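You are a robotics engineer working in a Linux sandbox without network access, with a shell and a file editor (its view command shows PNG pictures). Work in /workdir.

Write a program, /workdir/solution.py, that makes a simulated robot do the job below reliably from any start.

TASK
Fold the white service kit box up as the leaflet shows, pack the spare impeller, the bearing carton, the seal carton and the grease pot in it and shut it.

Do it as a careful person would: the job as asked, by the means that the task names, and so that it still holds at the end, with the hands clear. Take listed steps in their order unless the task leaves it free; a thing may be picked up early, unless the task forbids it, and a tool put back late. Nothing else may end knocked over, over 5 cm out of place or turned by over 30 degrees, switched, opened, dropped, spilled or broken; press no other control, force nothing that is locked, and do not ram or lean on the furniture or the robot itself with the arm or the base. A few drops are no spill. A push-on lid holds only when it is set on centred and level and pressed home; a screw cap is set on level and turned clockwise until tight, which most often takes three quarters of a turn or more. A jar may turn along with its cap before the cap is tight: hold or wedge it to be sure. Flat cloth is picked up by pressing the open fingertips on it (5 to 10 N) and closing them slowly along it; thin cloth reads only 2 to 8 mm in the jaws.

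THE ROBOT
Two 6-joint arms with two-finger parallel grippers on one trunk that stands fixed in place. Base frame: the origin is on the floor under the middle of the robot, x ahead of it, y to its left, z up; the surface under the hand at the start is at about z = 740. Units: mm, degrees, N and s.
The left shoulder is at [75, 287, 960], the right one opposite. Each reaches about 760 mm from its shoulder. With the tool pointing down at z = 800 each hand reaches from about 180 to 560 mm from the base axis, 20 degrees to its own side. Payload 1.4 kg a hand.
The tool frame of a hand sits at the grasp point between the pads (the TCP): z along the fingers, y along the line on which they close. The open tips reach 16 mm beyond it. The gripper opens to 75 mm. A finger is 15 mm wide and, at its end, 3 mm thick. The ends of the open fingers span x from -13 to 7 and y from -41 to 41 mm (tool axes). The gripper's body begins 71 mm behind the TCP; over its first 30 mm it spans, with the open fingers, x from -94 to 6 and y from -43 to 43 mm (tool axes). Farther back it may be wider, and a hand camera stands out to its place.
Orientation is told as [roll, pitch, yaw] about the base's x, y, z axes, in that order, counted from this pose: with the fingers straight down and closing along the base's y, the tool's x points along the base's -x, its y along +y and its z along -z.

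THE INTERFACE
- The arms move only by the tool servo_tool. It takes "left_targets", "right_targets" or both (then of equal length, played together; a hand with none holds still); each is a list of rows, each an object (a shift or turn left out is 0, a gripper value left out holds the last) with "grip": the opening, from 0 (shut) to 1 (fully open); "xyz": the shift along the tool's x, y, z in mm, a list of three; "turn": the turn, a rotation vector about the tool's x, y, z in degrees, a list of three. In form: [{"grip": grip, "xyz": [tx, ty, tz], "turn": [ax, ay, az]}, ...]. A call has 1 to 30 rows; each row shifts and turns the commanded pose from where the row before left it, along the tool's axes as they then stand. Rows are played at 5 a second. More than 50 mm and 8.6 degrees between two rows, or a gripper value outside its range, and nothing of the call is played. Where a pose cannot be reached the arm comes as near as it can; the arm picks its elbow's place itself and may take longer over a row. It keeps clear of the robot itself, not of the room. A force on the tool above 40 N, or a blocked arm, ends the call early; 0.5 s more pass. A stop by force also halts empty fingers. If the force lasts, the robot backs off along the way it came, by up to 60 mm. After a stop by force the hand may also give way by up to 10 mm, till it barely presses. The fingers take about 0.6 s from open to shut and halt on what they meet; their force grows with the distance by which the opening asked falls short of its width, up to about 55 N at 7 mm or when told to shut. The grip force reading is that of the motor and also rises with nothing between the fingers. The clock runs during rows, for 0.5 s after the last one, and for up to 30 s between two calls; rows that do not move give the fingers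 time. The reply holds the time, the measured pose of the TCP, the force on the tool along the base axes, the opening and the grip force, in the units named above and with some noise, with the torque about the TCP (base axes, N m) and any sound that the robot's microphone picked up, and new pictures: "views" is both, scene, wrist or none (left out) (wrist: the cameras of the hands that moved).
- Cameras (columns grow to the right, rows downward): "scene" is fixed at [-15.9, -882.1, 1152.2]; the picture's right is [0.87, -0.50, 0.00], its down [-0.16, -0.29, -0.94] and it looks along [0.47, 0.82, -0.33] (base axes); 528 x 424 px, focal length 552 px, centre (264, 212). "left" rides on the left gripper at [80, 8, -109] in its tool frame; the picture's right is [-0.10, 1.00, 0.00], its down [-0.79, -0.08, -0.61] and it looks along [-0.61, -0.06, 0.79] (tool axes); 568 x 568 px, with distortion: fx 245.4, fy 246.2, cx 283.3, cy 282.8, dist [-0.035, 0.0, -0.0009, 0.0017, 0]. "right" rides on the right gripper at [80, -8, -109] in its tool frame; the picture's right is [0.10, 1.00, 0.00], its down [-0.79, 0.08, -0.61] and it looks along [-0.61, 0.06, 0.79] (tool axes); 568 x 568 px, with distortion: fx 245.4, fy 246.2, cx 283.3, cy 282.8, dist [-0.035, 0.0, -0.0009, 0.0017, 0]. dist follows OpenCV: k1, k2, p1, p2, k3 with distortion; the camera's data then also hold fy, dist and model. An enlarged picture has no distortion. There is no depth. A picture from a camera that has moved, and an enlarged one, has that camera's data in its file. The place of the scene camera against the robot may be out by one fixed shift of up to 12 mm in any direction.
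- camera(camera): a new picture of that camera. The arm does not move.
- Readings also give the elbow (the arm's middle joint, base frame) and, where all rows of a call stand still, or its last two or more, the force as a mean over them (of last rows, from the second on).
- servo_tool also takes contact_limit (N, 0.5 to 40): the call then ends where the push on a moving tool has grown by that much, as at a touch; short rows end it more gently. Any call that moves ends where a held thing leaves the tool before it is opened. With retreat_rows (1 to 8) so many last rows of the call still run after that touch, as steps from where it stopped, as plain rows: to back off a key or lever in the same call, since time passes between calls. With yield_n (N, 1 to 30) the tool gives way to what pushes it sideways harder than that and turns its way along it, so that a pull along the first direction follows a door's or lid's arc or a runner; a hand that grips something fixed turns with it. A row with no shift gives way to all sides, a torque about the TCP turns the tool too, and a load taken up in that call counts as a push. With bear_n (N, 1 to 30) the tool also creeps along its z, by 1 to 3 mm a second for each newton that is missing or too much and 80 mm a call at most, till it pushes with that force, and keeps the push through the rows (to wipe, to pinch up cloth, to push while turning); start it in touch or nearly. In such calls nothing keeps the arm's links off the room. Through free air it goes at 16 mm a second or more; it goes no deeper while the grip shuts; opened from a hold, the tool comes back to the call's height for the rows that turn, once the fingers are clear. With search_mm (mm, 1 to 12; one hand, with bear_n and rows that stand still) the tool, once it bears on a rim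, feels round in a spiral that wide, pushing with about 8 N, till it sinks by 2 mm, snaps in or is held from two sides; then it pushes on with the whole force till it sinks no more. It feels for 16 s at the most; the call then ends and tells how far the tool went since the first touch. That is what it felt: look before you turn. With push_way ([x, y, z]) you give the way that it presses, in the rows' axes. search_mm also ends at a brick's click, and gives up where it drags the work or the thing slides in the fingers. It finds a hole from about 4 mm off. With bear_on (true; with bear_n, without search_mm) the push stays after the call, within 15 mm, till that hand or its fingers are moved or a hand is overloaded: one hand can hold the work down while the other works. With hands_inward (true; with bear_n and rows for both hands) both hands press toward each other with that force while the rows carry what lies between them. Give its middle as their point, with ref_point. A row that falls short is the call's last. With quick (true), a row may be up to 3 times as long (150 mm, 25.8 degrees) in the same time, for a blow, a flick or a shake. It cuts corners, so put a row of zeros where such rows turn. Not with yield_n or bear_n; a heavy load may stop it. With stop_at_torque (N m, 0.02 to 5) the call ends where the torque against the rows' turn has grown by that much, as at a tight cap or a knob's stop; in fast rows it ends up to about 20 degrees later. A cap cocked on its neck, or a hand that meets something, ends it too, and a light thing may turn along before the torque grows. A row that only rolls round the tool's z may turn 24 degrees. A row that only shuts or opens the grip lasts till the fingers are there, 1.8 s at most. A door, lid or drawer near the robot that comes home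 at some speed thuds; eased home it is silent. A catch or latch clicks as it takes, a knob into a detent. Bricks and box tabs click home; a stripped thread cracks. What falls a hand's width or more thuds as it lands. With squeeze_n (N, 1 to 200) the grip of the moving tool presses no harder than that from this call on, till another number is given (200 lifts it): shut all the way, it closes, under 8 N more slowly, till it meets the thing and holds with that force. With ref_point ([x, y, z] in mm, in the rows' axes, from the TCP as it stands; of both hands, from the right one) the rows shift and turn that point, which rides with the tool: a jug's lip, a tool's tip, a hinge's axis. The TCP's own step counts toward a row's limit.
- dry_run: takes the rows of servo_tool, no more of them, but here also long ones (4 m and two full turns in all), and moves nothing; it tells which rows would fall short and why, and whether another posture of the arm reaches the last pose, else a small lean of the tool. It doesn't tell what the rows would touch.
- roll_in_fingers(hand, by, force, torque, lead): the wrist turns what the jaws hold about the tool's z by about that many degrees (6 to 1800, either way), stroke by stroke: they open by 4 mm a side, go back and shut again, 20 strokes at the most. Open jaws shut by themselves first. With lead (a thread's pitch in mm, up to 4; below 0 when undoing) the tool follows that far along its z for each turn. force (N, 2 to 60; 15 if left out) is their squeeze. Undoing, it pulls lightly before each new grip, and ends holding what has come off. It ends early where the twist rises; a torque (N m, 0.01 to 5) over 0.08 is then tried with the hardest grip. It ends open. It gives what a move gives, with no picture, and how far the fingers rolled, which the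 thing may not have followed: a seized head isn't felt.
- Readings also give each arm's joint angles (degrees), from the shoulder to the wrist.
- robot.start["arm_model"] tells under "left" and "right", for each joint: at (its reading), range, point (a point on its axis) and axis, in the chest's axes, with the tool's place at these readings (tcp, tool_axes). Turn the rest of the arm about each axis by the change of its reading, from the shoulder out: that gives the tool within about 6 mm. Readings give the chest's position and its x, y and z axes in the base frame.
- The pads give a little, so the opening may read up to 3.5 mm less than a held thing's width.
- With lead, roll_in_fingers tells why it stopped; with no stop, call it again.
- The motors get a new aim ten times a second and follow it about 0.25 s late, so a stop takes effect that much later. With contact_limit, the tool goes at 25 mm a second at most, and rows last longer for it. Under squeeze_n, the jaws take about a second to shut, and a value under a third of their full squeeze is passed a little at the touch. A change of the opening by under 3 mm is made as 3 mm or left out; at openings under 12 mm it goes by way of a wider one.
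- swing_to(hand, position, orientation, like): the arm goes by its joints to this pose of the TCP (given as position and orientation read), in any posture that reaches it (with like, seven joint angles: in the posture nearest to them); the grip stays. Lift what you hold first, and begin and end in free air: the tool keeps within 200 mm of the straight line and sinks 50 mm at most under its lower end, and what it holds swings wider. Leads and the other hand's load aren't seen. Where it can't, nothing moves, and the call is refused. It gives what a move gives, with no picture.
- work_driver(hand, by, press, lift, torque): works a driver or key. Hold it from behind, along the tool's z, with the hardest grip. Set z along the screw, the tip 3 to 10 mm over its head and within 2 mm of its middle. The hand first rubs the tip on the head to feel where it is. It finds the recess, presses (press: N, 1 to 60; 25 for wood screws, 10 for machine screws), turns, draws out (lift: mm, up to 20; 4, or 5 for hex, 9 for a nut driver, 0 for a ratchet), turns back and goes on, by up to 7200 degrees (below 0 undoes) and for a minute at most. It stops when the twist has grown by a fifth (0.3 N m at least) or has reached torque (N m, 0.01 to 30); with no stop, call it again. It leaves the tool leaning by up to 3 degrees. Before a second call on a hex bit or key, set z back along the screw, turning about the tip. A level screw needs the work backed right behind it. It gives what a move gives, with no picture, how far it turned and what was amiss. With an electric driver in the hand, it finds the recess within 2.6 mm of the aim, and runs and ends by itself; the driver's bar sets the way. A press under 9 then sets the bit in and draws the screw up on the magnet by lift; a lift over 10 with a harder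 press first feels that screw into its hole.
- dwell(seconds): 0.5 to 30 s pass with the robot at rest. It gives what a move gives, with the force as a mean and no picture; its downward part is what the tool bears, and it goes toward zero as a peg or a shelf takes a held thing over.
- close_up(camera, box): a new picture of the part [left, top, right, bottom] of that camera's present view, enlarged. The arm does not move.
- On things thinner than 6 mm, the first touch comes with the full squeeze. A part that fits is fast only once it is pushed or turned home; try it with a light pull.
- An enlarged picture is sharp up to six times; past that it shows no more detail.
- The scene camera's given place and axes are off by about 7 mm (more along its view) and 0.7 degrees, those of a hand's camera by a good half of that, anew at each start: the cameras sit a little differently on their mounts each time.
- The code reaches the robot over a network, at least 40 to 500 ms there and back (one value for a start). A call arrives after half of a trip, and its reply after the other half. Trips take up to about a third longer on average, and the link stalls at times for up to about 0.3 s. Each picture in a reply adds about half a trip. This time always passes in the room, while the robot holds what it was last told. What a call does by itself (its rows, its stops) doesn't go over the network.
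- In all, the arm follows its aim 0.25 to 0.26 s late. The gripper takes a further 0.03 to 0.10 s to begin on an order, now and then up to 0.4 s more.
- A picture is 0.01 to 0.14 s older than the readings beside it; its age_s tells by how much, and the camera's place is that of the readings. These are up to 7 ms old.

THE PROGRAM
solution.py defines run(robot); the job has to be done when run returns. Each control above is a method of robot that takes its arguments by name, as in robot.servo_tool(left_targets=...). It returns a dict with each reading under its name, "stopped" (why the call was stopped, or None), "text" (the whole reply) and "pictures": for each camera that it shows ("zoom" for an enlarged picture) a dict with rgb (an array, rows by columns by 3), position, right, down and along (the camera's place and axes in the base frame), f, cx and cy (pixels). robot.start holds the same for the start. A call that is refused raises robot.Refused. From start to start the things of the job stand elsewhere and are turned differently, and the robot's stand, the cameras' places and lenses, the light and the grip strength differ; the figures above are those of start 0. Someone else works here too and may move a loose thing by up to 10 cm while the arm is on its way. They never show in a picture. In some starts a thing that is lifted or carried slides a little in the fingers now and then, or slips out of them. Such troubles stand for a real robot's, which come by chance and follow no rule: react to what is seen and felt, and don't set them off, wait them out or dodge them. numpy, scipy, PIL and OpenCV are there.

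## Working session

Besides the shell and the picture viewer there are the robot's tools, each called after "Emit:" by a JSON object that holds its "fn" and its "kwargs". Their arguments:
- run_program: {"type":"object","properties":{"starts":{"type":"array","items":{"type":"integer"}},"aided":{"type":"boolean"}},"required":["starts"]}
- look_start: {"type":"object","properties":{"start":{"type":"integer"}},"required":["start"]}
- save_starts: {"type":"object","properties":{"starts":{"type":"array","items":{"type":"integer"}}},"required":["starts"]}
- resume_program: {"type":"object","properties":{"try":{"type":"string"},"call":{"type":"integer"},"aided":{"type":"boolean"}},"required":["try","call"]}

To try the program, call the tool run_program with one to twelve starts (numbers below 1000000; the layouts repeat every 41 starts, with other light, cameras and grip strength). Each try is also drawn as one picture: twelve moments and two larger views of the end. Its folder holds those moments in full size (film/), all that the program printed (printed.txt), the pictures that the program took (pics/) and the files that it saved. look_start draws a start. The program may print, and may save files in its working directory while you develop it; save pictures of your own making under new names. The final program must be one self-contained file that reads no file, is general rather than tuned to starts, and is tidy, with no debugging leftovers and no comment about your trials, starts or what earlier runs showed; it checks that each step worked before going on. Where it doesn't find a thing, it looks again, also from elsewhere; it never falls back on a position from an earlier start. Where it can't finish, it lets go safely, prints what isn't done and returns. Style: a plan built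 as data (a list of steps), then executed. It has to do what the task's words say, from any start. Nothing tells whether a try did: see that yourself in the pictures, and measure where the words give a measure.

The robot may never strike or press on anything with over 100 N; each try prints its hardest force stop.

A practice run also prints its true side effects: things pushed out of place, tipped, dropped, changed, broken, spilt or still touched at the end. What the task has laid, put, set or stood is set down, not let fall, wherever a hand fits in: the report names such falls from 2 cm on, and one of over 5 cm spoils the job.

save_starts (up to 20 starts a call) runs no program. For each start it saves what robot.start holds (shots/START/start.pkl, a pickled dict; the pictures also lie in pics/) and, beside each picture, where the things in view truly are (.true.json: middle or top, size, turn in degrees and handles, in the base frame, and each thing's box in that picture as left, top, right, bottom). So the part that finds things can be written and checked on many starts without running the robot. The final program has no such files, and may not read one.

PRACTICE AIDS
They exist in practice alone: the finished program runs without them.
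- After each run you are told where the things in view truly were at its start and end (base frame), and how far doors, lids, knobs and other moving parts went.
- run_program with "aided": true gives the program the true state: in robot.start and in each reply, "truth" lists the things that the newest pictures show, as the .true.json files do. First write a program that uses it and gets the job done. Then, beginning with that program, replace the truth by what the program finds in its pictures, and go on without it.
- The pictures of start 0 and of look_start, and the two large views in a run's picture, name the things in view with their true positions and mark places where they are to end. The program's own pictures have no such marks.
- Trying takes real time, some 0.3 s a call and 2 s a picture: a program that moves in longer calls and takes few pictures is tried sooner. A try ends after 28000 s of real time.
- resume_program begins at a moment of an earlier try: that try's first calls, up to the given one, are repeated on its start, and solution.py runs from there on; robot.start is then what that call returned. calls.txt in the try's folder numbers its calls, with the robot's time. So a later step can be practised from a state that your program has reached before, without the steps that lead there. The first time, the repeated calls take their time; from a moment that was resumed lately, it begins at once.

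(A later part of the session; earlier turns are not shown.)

```bash
cd /workdir; ls; wc -l src/*.py dev/*.py solution.py; cat solution.py
```

```text
dev
geo.py
pics
runs
shots
solution.py
src
start0
view
   308 src/p1_geometry.py
   286 src/p2_sight.py
   369 src/p3_motion.py
   273 src/p4_folding.py
    71 dev/ba.py
     4 dev/build.py
    41 dev/c1.py
    29 dev/c2.py
    28 dev/c3.py
    27 dev/cal.py
    17 dev/cal2.py
    28 dev/cal3.py
    31 dev/cal4.py
    34 dev/cal5.py
    21 dev/cal6.py
    12 dev/col.py
    23 dev/col2.py
    27 dev/col3.py
  1236 dev/core.py
   166 dev/dv.py
    36 dev/e1.py
    19 dev/e10.py
    16 dev/e11.py
    26 dev/e12.py
    19 dev/e13.py
    19 dev/e14.py
     9 dev/e15.py
    19 dev/e2.py
    19 dev/e3.py
    19 dev/e4.py
    22 dev/e5.py
    25 dev/e6.py
    25 dev/e7.py
    27 dev/e8.py
    31 dev/e9.py
    61 dev/ex.py
    20 dev/kin.py
    30 dev/lay.py
    80 dev/lib.py
    11 dev/mont.py
    47 dev/off.py
    14 dev/plot.py
    22 dev/pp.py
    18 dev/raw.py
    25 dev/s1.py
    13 dev/s2.py
     7 dev/s3.py
    13 dev/t1.py
    14 dev/t10.py
     7 dev/t11.py
    12 dev/t12.py
    15 dev/t2.py
    20 dev/t3.py
    21 dev/t4.py
    13 dev/t5.py
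    11 dev/t6.py
    15 dev/t7.py
    18 dev/t8.py
    20 dev/t9.py
     7 solution.py
  3896 total
import sys; sys.path.insert(0,'/workdir/dev')
from dv import *
def run(robot):
    rig=load(robot,'canon')
    for n in ('left side','right side','right wing','left wing','flap'):
        if not steps(rig,(lift_edge,n)):
            for h in HANDS: rig.go(h,replace(rig.here(h),opening=75,bite=0).shifted(60*Z))
```

```bash
cd /workdir; cat src/p1_geometry.py src/p2_sight.py
```

```text
from dataclasses import dataclass, field, replace
from itertools import product

import cv2
import numpy as np
from scipy.ndimage import gaussian_filter, map_coordinates
from scipy.spatial.distance import cdist
from scipy.spatial.transform import Rotation

# --------------------------------------------------------------------------- geometry

X, Y, Z = np.eye(3)
HANDS = ("left", "right")
TABLE = 740.0
DOWN = np.diag([-1.0, 1.0, -1.0])       # tool axes at orientation [0, 0, 0]


class Trouble(Exception):
    """A step did not go as planned."""


def sind(a):
    return np.sin(np.radians(a))


def cosd(a):
    return np.cos(np.radians(a))


def atand(y, x):
    return np.degrees(np.arctan2(y, x))


def norm(v):
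    return np.linalg.norm(v, axis=-1)


def unit(v):
    v = np.asarray(v, float)
    return v / (norm(v)[..., None] + 1e-12)


def cross(a, b):
    a, b = np.asarray(a, float), np.asarray(b, float)
    return a[..., [1, 2, 0]] * b[..., [2, 0, 1]] - a[..., [2, 0, 1]] * b[..., [1, 2, 0]]


def turn(axis, degrees):
    """Rotation matrix about a unit axis."""
    x, y, z = axis
    c, s = cosd(degrees), sind(degrees)
    k = 1 - c
    return np.array([[c + x * x * k, x * y * k - z * s, x * z * k + y * s],
                     [y * x * k + z * s, c + y * y * k, y * z * k - x * s],
                     [z * x * k - y * s, z * y * k + x * s, c + z * z * k]])


def spin(vector):
    """Rotation matrix of a rotation vector in degrees."""
    return turn(unit(vector), norm(vector))


def rotvec(matrix):
    return Rotation.from_matrix(matrix).as_rotvec(degrees=True)


def tool_axes(along, toward):
    """Tool axes with z along `along` and x as near to `toward` as can be."""
    z = unit(along)
    x = unit(toward - z * (z @ toward))
    return np.c_[x, cross(z, x), z]


def segment_gaps(a, b):
    """Distances between the segments of a and those of b (each ... x 2 x 3)."""
    da, db, r = a[..., 1, :] - a[..., 0, :], b[..., 1, :] - b[..., 0, :], a[..., 0, :] - b[..., 0, :]
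    aa, bb, ab = (da * da).sum(-1) + 1e-9, (db * db).sum(-1) + 1e-9, (da * db).sum(-1)
    ar, br = (da * r).sum(-1), (db * r).sum(-1)
    s = np.clip((ab * br - ar * bb) / (aa * bb - ab * ab + 1e-6), 0, 1)
    t = np.clip((ab * s + br) / bb, 0, 1)
    s = np.clip((ab * t - ar) / aa, 0, 1)
    return norm(r + da * s[..., None] - db * t[..., None])


# --------------------------------------------------------------------------- the arms

LIMITS = np.array([[-148, 173], [-88, 118], [26, 175], [-88, 88], [2, 178], [-118, 118.0]])
WRIST_TO_TCP = np.array([44, 0, 166.3])
UPPER_ARM, FOREARM, FOREARM_BEND = 264.0, np.hypot(245, 60), atand(60, 245)
STIFFNESS = np.radians([80, 80, 80, 10, 10, 10.0])          # N m a degree
MOST_TORQUE = np.array([12, 12, 12, 3.3, 3.3, 3.3])         # N m, before an arm counts as blocked
FLEX = np.array([0.08, 0.06, 0.06, 0.55, 0.55, 0.55])       # degrees a N m, beyond the motors
BACKLASH = np.array([0.19, 0.07, 0.0, 0.02, 0.09, 0.05])    # degrees
FULL_OPENING = 75.0
TIP = 16.0                                                  # the fingertips' z in the tool frame


def side_of(hand):
    return 1 if hand == "right" else -1


def shoulder(hand):
    return np.array([60, -300.0 * side_of(hand), 960])


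def chain(hand, q):
    """TCP, tool axes, joint axes and points on them, for six joint angles."""
    s, base = side_of(hand), shoulder(hand)
    r1 = turn(Z, s * q[0])
    p2 = base + r1[:, 0] * 20
    p3 = p2 + r1 @ turn(Y, q[1])[:, 2] * UPPER_ARM
    p4 = p3 + r1 @ turn(Y, q[1] + q[2] - 90) @ [245, 0, 60]
    r4 = r1 @ turn(Y, q[1] + q[2] + q[3] - 180)
    wrist = p4 - r4[:, 2] * 74
    r5 = r4 @ turn(X, -s * (q[4] - 90))
    axes = r5 @ turn(Z, -s * q[5]) @ DOWN
    joints = np.array([s * Z, r1[:, 1], r1[:, 1], r1[:, 1], -s * r4[:, 0], -s * r5[:, 2]])
    return wrist + axes @ WRIST_TO_TCP, axes, joints, np.array([base, p2, p3, p4, wrist, wrist])


def joints_for(hand, p, axes):
    """Joint angles for a tool pose; beyond the arm's length the elbow comes out straight."""
    s = side_of(hand)
    w = p - axes @ WRIST_TO_TCP - shoulder(hand)
    heading = atand(w[1], w[0])
    m = turn(Z, -heading) @ axes @ DOWN
    pitch = atand(m[0, 2], m[2, 2])
    r, z = np.hypot(w[0], w[1]) - 20 + 74 * sind(pitch), w[2] + 74 * cosd(pitch)
    c = (r * r + z * z - UPPER_ARM ** 2 - FOREARM ** 2) / (2 * UPPER_ARM * FOREARM)
    bend = np.degrees(np.arccos(np.clip(c, -1, 1)))
    q2 = atand(r, z) - atand(FOREARM * sind(bend), UPPER_ARM + FOREARM * cosd(bend))
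    q3 = bend + FOREARM_BEND
    roll = np.degrees(np.arcsin(np.clip(m[1, 2], -1, 1)))
    return np.array([s * heading, q2, q3, pitch - q2 - q3 + 180, 90 + s * roll,
                     -s * atand(m[1, 0], m[1, 1])])


def joint_room(q):
    return min((q - LIMITS[:, 0]).min(), (LIMITS[:, 1] - q).min())


def weight_torque(links):
    """The torque of the arm's own weight at each joint, N m."""
    _, axes, joints, at = links
    centres = np.array([(at[1] + at[2]) / 2, (at[2] + at[3]) / 2, (at[3] + at[4]) / 2,
                        at[4] + axes @ [0, 0, 20], at[4] + axes @ [8, 0, 85]])
    borne = np.triu(np.ones((6, 5)), -1) * [1.5, 1.0, 0.45, 0.4, 0.7] * 9.8e-3
    levers = borne @ centres - borne.sum(1)[:, None] * at
    return (cross(levers, -Z) * joints).sum(1)


def friction(links):
    """How far each joint trails its command in motion, and its resting bias, in degrees."""
    reach = np.hypot(*(links[3][4] - links[3][0])[:2])
    return np.array([0.3, 0.3 + reach / 330, 1.0, 1.0, 1.05, 1.1]), np.array([0, 0.05, 0.4, -0.1, 0.1, 0])


def arm_capsules(hand, q, opening):
    """The arm as segments with radii: two fingers of four segments each, then hand and links."""
    p, axes, joints, at = chain(hand, q)
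    parts = []
    for s in (-1, 1):
        y = s * opening / 2
        parts += [[(3, y + s * 2, 14), (0, y + s * 7, -45), 4], [(-3, y + s * 2, 14), (-36, y + s * 4, -17), 3],
                  [(-36, y + s * 4, -17), (-88, y + s * 6, -42), 6], [(-8, y + s * 4, -5), (-25, y + s * 9, -45), 7]]
    parts += [[(-5, -42, -68), (-5, 42, -68), 12], [(-45, -42, -68), (-45, 42, -68), 12],
              [(-84, -42, -62), (-84, 42, -62), 10], [(-46, 0, -110), (-43, 0, -180), 30],
              [(0, 0, -105), (86, 0, -118), 8], [(86, -8, -116), (86, 8, -116), 14]]
    segments = np.array([part[:2] for part in parts], float) @ axes.T + p
    out, up = -side_of(hand) * joints[4], unit(at[3] - at[4])
    links = [[at[4] + 68 * out - 10 * up, at[4] + 68 * out + 27 * up], [at[3], at[3]], [at[3], at[2]], [at[2], at[1]]]
    return np.concatenate([segments, links]), np.array([part[2] for part in parts] + [31, 48, 26, 32.0])


def body_room(segments, radii):
    """Clearance from the robot's own platform and trunk."""
    x, z = segments[:-2, :, 0], segments[:-2, :, 2]
    platform = np.hypot(np.maximum(x - 172, 0), np.maximum(z - 868, 0))
    return (np.minimum(platform, x - 105) - radii[:-2, None]).min()


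def arm_room(a, b):
    """Clearance between two sets of capsules."""
    (middle_a, size_a), (middle_b, size_b) = ((s.mean(1), norm(s[:, 1] - s[:, 0]) / 2 + r) for s, r in (a, b))
    apart = cdist(middle_a, middle_b)
    near = apart - size_a[:, None] - size_b <= (apart - a[1][:, None] - b[1]).min() + 1e-6
    i, k = np.nonzero(near)
    return (segment_gaps(a[0][i], b[0][k]) - a[1][i] - b[1][k]).min()


def beads(segments, radii):
    """Capsules as rows of balls."""
    shares = np.linspace(0, 1, 5)[:, None, None]
    return (segments[:, 0] + (segments[:, 1] - segments[:, 0]) * shares).reshape(-1, 3), np.tile(radii, 5)


def leaflet_room(points):
    """Distance from the space at the far side of the table in which the leaflet stands."""
    ahead = 0.9 * (575 + 0.45 * (points[:, 2] - TABLE) - points[:, 0])
    return np.maximum(np.maximum(ahead, points[:, 2] - 1020), abs(points[:, 1]) - 380)


# --------------------------------------------------------------------------- the box

CARD = 3.0


@dataclass
class Panel:
    """A panel of the flat blank: u to the box's right, v toward the lid, from the base's middle."""
    name: str
    parent: str
    outline: list           # the first two points lie on the crease
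    creases: tuple = (0,)   # the outline's sides that are creases; the others are cut

    def __post_init__(self):
        self.outline = np.array(self.outline, float)
        flat = np.c_[self.outline, np.full(len(self.outline), CARD / 2)]
        self.hinge = (flat[0] + flat[1]) / 2
        along, inward = unit(flat[1] - flat[0]), flat.mean(0) - self.hinge
        self.out = unit(inward - along * (inward @ along))
        self.axis = cross(self.out, Z)
        sides = np.roll(flat, -1, 0) - flat
        self.normals = unit(cross(sides, Z)) * np.sign(cross(sides[0], inward)[2])
        self.corners = flat
        self.width = ((flat - self.hinge) @ self.out).max()


def both_ways(half):
    """A whole outline from its right half, which begins on the crease."""
    return [(-half[0][0], half[0][1])] + half + [(-u, v) for u, v in half[:0:-1]]


def make_panels():
    panels = [
        Panel("base", None, both_ways([(96.5, -86.6), (96.5, 86.5)]), (0, 1, 2, 3)),
        Panel("front wall", "base", both_ways([(96.5, -86.6), (96.5, -137.7)]), (0, 2)),
        Panel("wall top", "front wall", both_ways([(94.5, -137.7), (94, -144.5)]), (0, 2)),
        Panel("inner wall", "wall top", both_ways([(94, -144.5), (90.8, -192.8)])),
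        Panel("back wall", "base", both_ways([(96.5, 86.5), (96.5, 137.5)]), (0, 2)),
        Panel("lid", "back wall", both_ways([(92, 137.5), (92, 300.4)]), (0, 1, 2, 3)),
        Panel("flap", "lid", both_ways([(86.7, 300.4), (75.1, 343)]))]
    wing = [(92, 299.5), (92, 143), (99.7, 145.5), (108.1, 151.1), (116.9, 160.4), (125.1, 173.4),
            (134.2, 190.6), (134.1, 283.5)]
    ear = [(145.4, 83), (98.7, 83), (98.7, 142.2), (135.7, 142.2), (145.4, 122)]
    for name, s in (("right", 1), ("left", -1)):
        panels += [
            Panel(name + " side", "base", np.array([(96.5, -83), (96.5, 83), (147.4, 83), (147.4, -83)]) * [s, 1], (0, 1, 3)),
            Panel(name + " front ear", name + " side", np.array(ear) * [s, -1]),
            Panel(name + " back ear", name + " side", np.array(ear) * [s, 1]),
            Panel(name + " wing", "lid", np.array(wing) * [s, 1])]
    return panels


PANELS = make_panels()
INDEX = {panel.name: i for i, panel in enumerate(PANELS)}
PANEL = {panel.name: panel for panel in PANELS}
RIM_NORMALS = np.array([np.resize(panel.normals, (8, 3)).T for panel in PANELS])
RIM_LEVELS = np.array([np.resize((panel.corners * panel.normals).sum(1), 8) for panel in PANELS])


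class Box:
    """The box with its place on the table (x, y, yaw) and its creases' angles."""

    def __init__(self, place, angles):
        self.place, self.angles = np.array(place, float), np.array(angles, float)
        self.axes = turn(Z, place[2])
        self.origin = np.array([place[0], place[1], TABLE])
        turns, shifts = [self.axes], [self.origin]
        for panel, angle in zip(PANELS[1:], self.angles[1:]):
            i, fold = INDEX[panel.parent], turn(panel.axis, angle)
            turns.append(turns[i] @ fold)
            shifts.append(shifts[i] + turns[i] @ (panel.hinge - fold @ panel.hinge))
        self.turns, self.shifts = np.array(turns), np.array(shifts)

    def angle(self, name):
        return self.angles[INDEX[name]]

    def folded(self, angles):
        changed = self.angles.copy()
        for name, angle in angles.items():
            changed[INDEX[name]] = angle
        return Box(self.place, changed)

    def point(self, uvz, panel="base"):
        i = INDEX[panel]
        return np.asarray(uvz, float) @ self.turns[i].T + self.shifts[i]

    def way(self, uvz, panel="base"):
        return self.turns[INDEX[panel]] @ np.asarray(uvz, float)

    def local(self, point):
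        return (point - self.origin) @ self.axes

    def beyond_rims(self, local):
        """How far points given in each panel's own frame lie outside its outline."""
        return (local @ RIM_NORMALS - RIM_LEVELS[:, None]).max(2)

    def first_hit(self, eye, points):
        """For each ray from the eye, where it meets a panel: 1 is at the point, inf is never."""
        start, ray = (eye - self.shifts)[:, None] @ self.turns, (points - eye) @ self.turns
        t = (CARD / 2 - start[..., 2]) / np.where(abs(ray[..., 2]) < 1e-6, 1e-6, ray[..., 2])
        return np.where((self.beyond_rims(start + ray * t[..., None]) <= 0) & (t > 0), t, np.inf).min(0)

    def distance(self, points):
        """Distance of each point from the card."""
        local = (points - self.shifts[:, None]) @ self.turns
        return np.hypot(np.maximum(self.beyond_rims(local), 0), local[..., 2] - CARD / 2).min(0) - CARD / 2


# --------------------------------------------------------------------------- seeing

def rim_samples():
    """Points along the panels' rims: place, outward normal, panel and whether the rim is cut."""
    rims = []
    for i, panel in enumerate(PANELS):
        for k, (a, b) in enumerate(zip(panel.corners, np.roll(panel.corners, -1, 0))):
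            rims.append((a, b, panel.normals[k], i, k not in panel.creases))
    for s in (-1, 1):
        rims.append(([36 * s, -79, CARD / 2], [70 * s, -79, CARD / 2], -Y, 0, True))
    samples = []
    for a, b, normal, i, cut in rims:
        a, b = np.array(a, float), np.array(b, float)
        count = int((norm(b - a) - 3) / 5)
        for t in (np.arange(count) + 0.8) / (count + 0.6):
            p = a + (b - a) * t
            on_tab = PANELS[i].name == "inner wall" and p[1] < -192 and 33 < abs(p[0]) < 73
            if not on_tab:
                samples.append((p, normal, i, cut))
    return [np.array(column) for column in zip(*samples)]


def lineage():
    """For each panel, the creases that move it."""
    table = np.zeros((len(PANELS), len(PANELS)), bool)
    for i, panel in enumerate(PANELS[1:], 1):
        table[i] = table[INDEX[panel.parent]]
        table[i, i] = True
    return table


RIM, RIM_NORMAL, RIM_PANEL, RIM_CUT = rim_samples()
MOVED_BY = lineage()


class View:
    """A picture with its camera's place."""

    def __init__(self, picture):
        self.rgb = np.asarray(picture["rgb"], np.float32)
        self.eye = np.array(picture["position"], float)
        self.axes = np.c_[picture["right"], picture["down"], picture["along"]]
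        self.focal = np.array([picture["f"], picture.get("fy", picture["f"])])
        self.centre = np.array([picture["cx"], picture["cy"]])
        self.dist = picture.get("dist", [0] * 5)
        self.size = np.array(self.rgb.shape[1::-1])
        self.hidden = None      # capsules of the arms when the picture was taken

    def project(self, points):
        d = (points - self.eye) @ self.axes
        x, y = np.moveaxis(d[..., :2] / np.maximum(d[..., 2:], 1), -1, 0)
        k1, k2, p1, p2, _ = self.dist
        rr = np.minimum(x * x + y * y, 4)
        gain = 1 + k1 * rr + k2 * rr * rr
        bent = [x * gain + 2 * p1 * x * y + p2 * (rr + 2 * x * x), y * gain + p1 * (rr + 2 * y * y) + 2 * p2 * x * y]
        return np.stack(bent, -1) * self.focal + self.centre

    def rays(self, pixels):
        matrix = np.array([[self.focal[0], 0, self.centre[0]], [0, self.focal[1], self.centre[1]], [0, 0, 1]])
        xy = cv2.undistortPoints(np.array(pixels, float).reshape(-1, 1, 2), matrix, np.array(self.dist, float))[:, 0]
        return np.c_[xy, np.ones(len(xy))] @ self.axes.T

    def on_level(self, pixels, z):
        rays = self.rays(pixels)
        return self.eye + rays * ((z - self.eye[2]) / rays[:, 2:])

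    def shows(self, points, border=0):
        d, pixels = points - self.eye, self.project(points)
        ahead = d @ self.axes[:, 2] > np.maximum(20, 0.5 * norm(d))
        return ahead & (pixels > border).all(-1) & (pixels < self.size - 1 - border).all(-1)

    def behind_arm(self, points, spare=4):
        segments, radii = self.hidden
        ends = np.stack([self.eye + unit(points - self.eye) * 35, points], 1)
        return (segment_gaps(ends[:, None], segments) < radii + spare).any(1)


def visible_rims(view, box):
    """The rim points that should show as a step from bright card to something darker."""
    turns = box.turns[RIM_PANEL]
    points = np.einsum("nij,nj->ni", turns, RIM) + box.shifts[RIM_PANEL]
    out, up = np.einsum("nij,nj->ni", turns, RIM_NORMAL), turns[:, :, 2]
    sight = unit(view.eye - points)
    facing = (sight * up).sum(1)
    points = points + up * np.sign(facing)[:, None] * CARD / 2
    distance = norm(view.eye - points)
    seen = view.shows(points, 8) & (abs(facing) > 0.17)
    seen &= box.first_hit(view.eye, points - 2 * out) > 1 - 2 / distance
    dark_edge = RIM_CUT & ((sight * out).sum(1) * CARD * view.focal[0] / distance > 0.9)
    beyond = points + 3.5 * unit(out - sight * (sight * out).sum(1)[:, None])
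    seen &= dark_edge | np.isinf(box.first_hit(view.eye, beyond)) | (RIM_CUT & (RIM_PANEL == 0))
    seen[seen] = ~view.behind_arm(points[seen])
    return np.flatnonzero(seen), points[seen], out[seen], cross(up, out)[seen]


def rim_steps(view, points, out, along, reach):
    """Look across each rim for the step: pixel normal, offset of the step and its strength."""
    pixels = view.project(points)
    tangent = unit(view.project(points + along) - pixels)
    normal = tangent[:, ::-1] * [1, -1]
    normal *= np.sign(((view.project(points + out) - pixels) * normal).sum(1))[:, None]
    if not hasattr(view, "red"):
        view.red = gaussian_filter(view.rgb[..., 0], 0.6)
        view.bright = max(np.percentile(view.red, 97), 120)
    span = int(np.ceil(reach.max())) + 2
    offsets = np.arange(-2 * span, 2 * span + 1) / 2
    spots = pixels[:, None] + normal[:, None] * offsets[None, :, None]
    red = map_coordinates(view.red, [spots[..., 1], spots[..., 0]], order=1, mode="nearest")
    inner, offsets = red[:, :-4], offsets[2:-2]
    step = (inner - red[:, 4:]) / (inner + 20) * (inner > 0.55 * view.bright)
    best = (np.minimum(step, 0.3 + 0.1 * step) * np.exp(-(offsets / reach[:, None]) ** 2)
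            * (abs(offsets) <= reach[:, None])).argmax(1)
    rows = np.arange(len(best))
    for _ in range(2):
        best = np.clip(best, 1, len(offsets) - 2)
        best = best - 1 + np.stack([step[rows, best + k] for k in (-1, 0, 1)]).argmax(0)
    best = np.clip(best, 1, len(offsets) - 2)
    a, b, c = (step[rows, best + k] for k in (-1, 0, 1))
    return normal, offsets[best] + np.clip(0.25 * (a - c) / (a - 2 * b + c - 1e-6), -0.5, 0.5), b


ARM_SPREAD = [0.6, 0.7, 0.8, 1.8, 1.5, 2.8,     # joint offsets, degrees
              2, 2, 2, 0.6, 1.2,                # shift and tilt of the shoulder
              3, 3, 3.5, 0.3, 0.3, 0.3]         # shift and turn of the camera on its mount
SLOT = {"left": slice(0, 17), "right": slice(17, 34), "scene": slice(34, 40)}
PLACE, ANGLES = slice(40, 43), slice(43, 43 + len(PANELS))
SILHOUETTE_TIP = np.array([3.7, FULL_OPENING / 2 + 2.5, TIP])


class Belief:
    """A Kalman filter over the errors of the arms and cameras and the state of the box."""

    def __init__(self):
        self.x = np.zeros(ANGLES.stop)
        self.cov = np.diag(np.r_[ARM_SPREAD * 2, [9] * 3, [0.7] * 3, [8, 8, 3], [0.03] * len(PANELS)] ** 2)

    @property
    def box(self):
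        return Box(self.x[PLACE], self.x[ANGLES])

    def loosen(self, index, value, spread):
        if value is not None:
            self.x[index] = value
        self.cov[index, :] = self.cov[:, index] = 0
        self.cov[index, index] = spread ** 2

    def expect(self, name, angle, spread):
        self.loosen(ANGLES.start + INDEX[name], angle, spread)

    def nudged(self, shift, yaw):
        """The box may have slid by about this much."""
        self.cov[PLACE, PLACE] += np.diag([shift, shift, yaw]) ** 2

    def true_pose(self, hand, q, x=None):
        """Where the tool is when the links stand at the angles q, offsets aside."""
        errors = (self.x if x is None else x)[SLOT[hand]]
        p, axes = chain(hand, q + errors[:6])[:2]
        tilt = spin([*errors[9:11], 0])
        return shoulder(hand) + errors[6:9] + tilt @ (p - shoulder(hand)), tilt @ axes

    def link_angles(self, hand, p, axes):
        """The inverse of true_pose."""
        errors = self.x[SLOT[hand]]
        tilt = spin([*errors[9:11], 0]).T
        return joints_for(hand, shoulder(hand) + tilt @ (p - shoulder(hand) - errors[6:9]), tilt @ axes) - errors[:6]

    def camera(self, name, q, mount, x):
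        """A camera's true place and axes; mount is its stated pose on the tool or in the room."""
        errors = x[SLOT[name]][-6:]
        p, axes = (np.zeros(3), np.eye(3)) if name == "scene" else self.true_pose(name, q, x)
        return p + axes @ (mount[0] + errors[:3]), axes @ spin(errors[3:]) @ mount[1]

    def absorb(self, jacobian, prior, change, information):
        """Take in a fit whose parameters had this prior covariance and moved by `change`."""
        gain = self.cov @ jacobian.T
        self.x += gain @ np.linalg.solve(prior, change)
        self.cov -= gain @ np.linalg.solve(np.eye(len(prior)) + information @ prior, information) @ gain.T
        self.cov = (self.cov + self.cov.T) / 2

    def see_fingers(self, hand, view, mount):
        """The two open fingertips in the hand's own picture tell how its camera sits."""
        dark = cv2.morphologyEx((view.rgb.max(2) < 100).astype(np.uint8), cv2.MORPH_OPEN, np.ones((5, 5)))
        labels = cv2.connectedComponents(dark)[1]
        local = View.__new__(View)
        local.__dict__ = dict(view.__dict__)

        def pixels(x):
            errors = x[SLOT[hand]][-6:]
            local.eye, local.axes = mount[0] + errors[:3], spin(errors[3:]) @ mount[1]
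            return local.project(SILHOUETTE_TIP * [[1, -1, 1], [1, 1, 1]]).ravel()

        found, middle = [], view.size[0] // 2
        for half, left in ((labels[:, :middle], 0), (labels[:, middle:], middle)):
            root = half[-5][half[-5] > 0]
            if not len(root):
                return False
            rows, columns = np.nonzero(half == np.bincount(root).argmax())
            found += [columns[rows <= rows.min() + 4].mean() + left, rows.min() - 0.5]
        miss = found - pixels(self.x)
        jacobian = np.array([pixels(self.x + 0.01 * e) - pixels(self.x) for e in np.eye(len(self.x))]).T * 100
        total = jacobian @ self.cov @ jacobian.T + np.eye(4) * 1.5 ** 2
        if miss @ np.linalg.solve(total, miss) > 25:
            return False
        gain = self.cov @ jacobian.T @ np.linalg.inv(total)
        self.x += gain @ miss
        self.cov -= gain @ jacobian @ self.cov
        return True

    def see_box(self, name, view, q, mount, sweep=()):
        """Fit the box's rims to a picture; returns, by panel, the rim points looked for and found."""
        eye, axes = self.camera(name, q, mount, self.x)
        jacobian = np.zeros((9 + len(PANELS), len(self.x)))
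        jacobian[6:, PLACE.start:] = np.eye(3 + len(PANELS))
        for i in range(SLOT[name].start, SLOT[name].stop):
            moved = self.camera(name, q, mount, self.x + 0.01 * np.eye(len(self.x))[i])
            jacobian[:6, i] = np.r_[moved[0] - eye, rotvec(moved[1] @ axes.T)] * 100
        noise = np.r_[[0.5] * 3, [0.12] * 3, [0.02] * 3, [0.02] * len(PANELS)] ** 2
        prior = jacobian @ self.cov @ jacobian.T + np.diag(noise)
        start = np.r_[np.zeros(6), self.x[PLACE.start:]]
        y, spread, inverse = start.copy(), prior, np.linalg.inv(prior)
        view.eye, view.axes = eye, axes
        for panel in sweep:
            y[9 + INDEX[panel]] = self.best_angle(view, Box(y[6:9], y[9:]), panel)
            spread = spread.copy()
            spread[9 + INDEX[panel], 9 + INDEX[panel]] = 9
        for share in (0.3, 0.4, 0.5, 0.6, 1, 1, 1):
            view.eye, view.axes = eye + y[:3], spin(y[3:6]) @ axes
            box = Box(y[6:9], y[9:])
            index, points, out, along = visible_rims(view, box)
            if len(index) < 12:
                return None
            pixels = view.project(points)
            gradient = np.stack([view.project(points + 0.1 * e) - pixels for e in np.eye(3)], -1) * 10
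            motion = np.einsum("nij,nkj->nki", gradient, self.rim_motion(view, box, index, points))
            tangent = unit(view.project(points + along) - pixels)
            across = np.einsum("nki,ni->nk", motion, tangent[:, ::-1] * [1, -1])
            doubt = np.sqrt(np.einsum("nk,kl,nl->n", across, spread, across))
            scale = np.maximum(norm(gradient[:, 0]), 1)
            normal, offset, strength = rim_steps(view, points, out, along, np.clip(2.5 * doubt + 1.5 * scale, 3, 45))
            across = np.einsum("nki,ni->nk", motion, normal)
            sigma = scale * np.where(RIM_CUT[index], 0.9, 2.5)
            move = np.zeros(len(y))
            for width in (3, 1.5, 0.8, 0.5, 0.4):
                miss = (offset - across @ move) / (0.5 * sigma + 0.5 * doubt * max(width - 0.5, 0))
                weight = (strength > 0.1) / sigma ** 2 / (1 + miss ** 2) ** 2
                information = across.T @ (across * weight[:, None])
                move = np.linalg.solve(information + inverse, across.T @ (weight * offset) + inverse @ (start - y))
            y += move
            spread = (1 - share) ** 2 * spread + np.linalg.inv(information + inverse)
        good = (strength > 0.1) & (abs(offset - across @ move) < 0.9 * sigma)
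        view.marks = points, good
        if good.sum() < max(12, 0.4 * len(good)):
            return None
        self.absorb(jacobian, prior, y - start, information)
        panels = RIM_PANEL[index]
        return {panel.name: ((panels == i).sum(), good[panels == i].sum()) for i, panel in enumerate(PANELS)}

    @staticmethod
    def rim_motion(view, box, index, points):
        """How rim points move against the camera with each parameter of the fit."""
        count, degree = len(points), np.pi / 180
        hinges = np.array([box.point(panel.hinge, panel.name) for panel in PANELS])
        axes = np.array([box.way(panel.axis, panel.name) for panel in PANELS])
        return np.concatenate([
            np.broadcast_to(-np.eye(3), (count, 3, 3)),
            -cross(np.eye(3)[None], (points - view.eye)[:, None]) * degree,
            np.broadcast_to(np.eye(3)[:2], (count, 2, 3)),
            cross(Z, points - box.origin)[:, None] * degree,
            cross(axes[None], points[:, None] - hinges) * degree * MOVED_BY[RIM_PANEL[index]][..., None]], 1)

    @staticmethod
    def best_angle(view, box, panel):
        """Search a crease's whole range for the angle at which the most rim shows."""
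        angles, scores = np.arange(0, 131, 2.5), []
        for angle in angles:
            index, points, out, along = visible_rims(view, box.folded({panel: angle}))
            mine = MOVED_BY[RIM_PANEL[index], INDEX[panel]] & RIM_CUT[index]
            score = 0
            if mine.any():
                reach = np.maximum(2, 2.2 * view.focal[0] / norm(points[mine] - view.eye))
                _, offset, strength = rim_steps(view, points[mine], out[mine], along[mine], reach)
                score = ((strength > 0.1) * (1 - 0.3 * abs(offset) / reach) - 0.35).sum()
            scores.append(score)
        return angles[np.argmax(scores)] if max(scores) > 3 else box.angle(panel)
```

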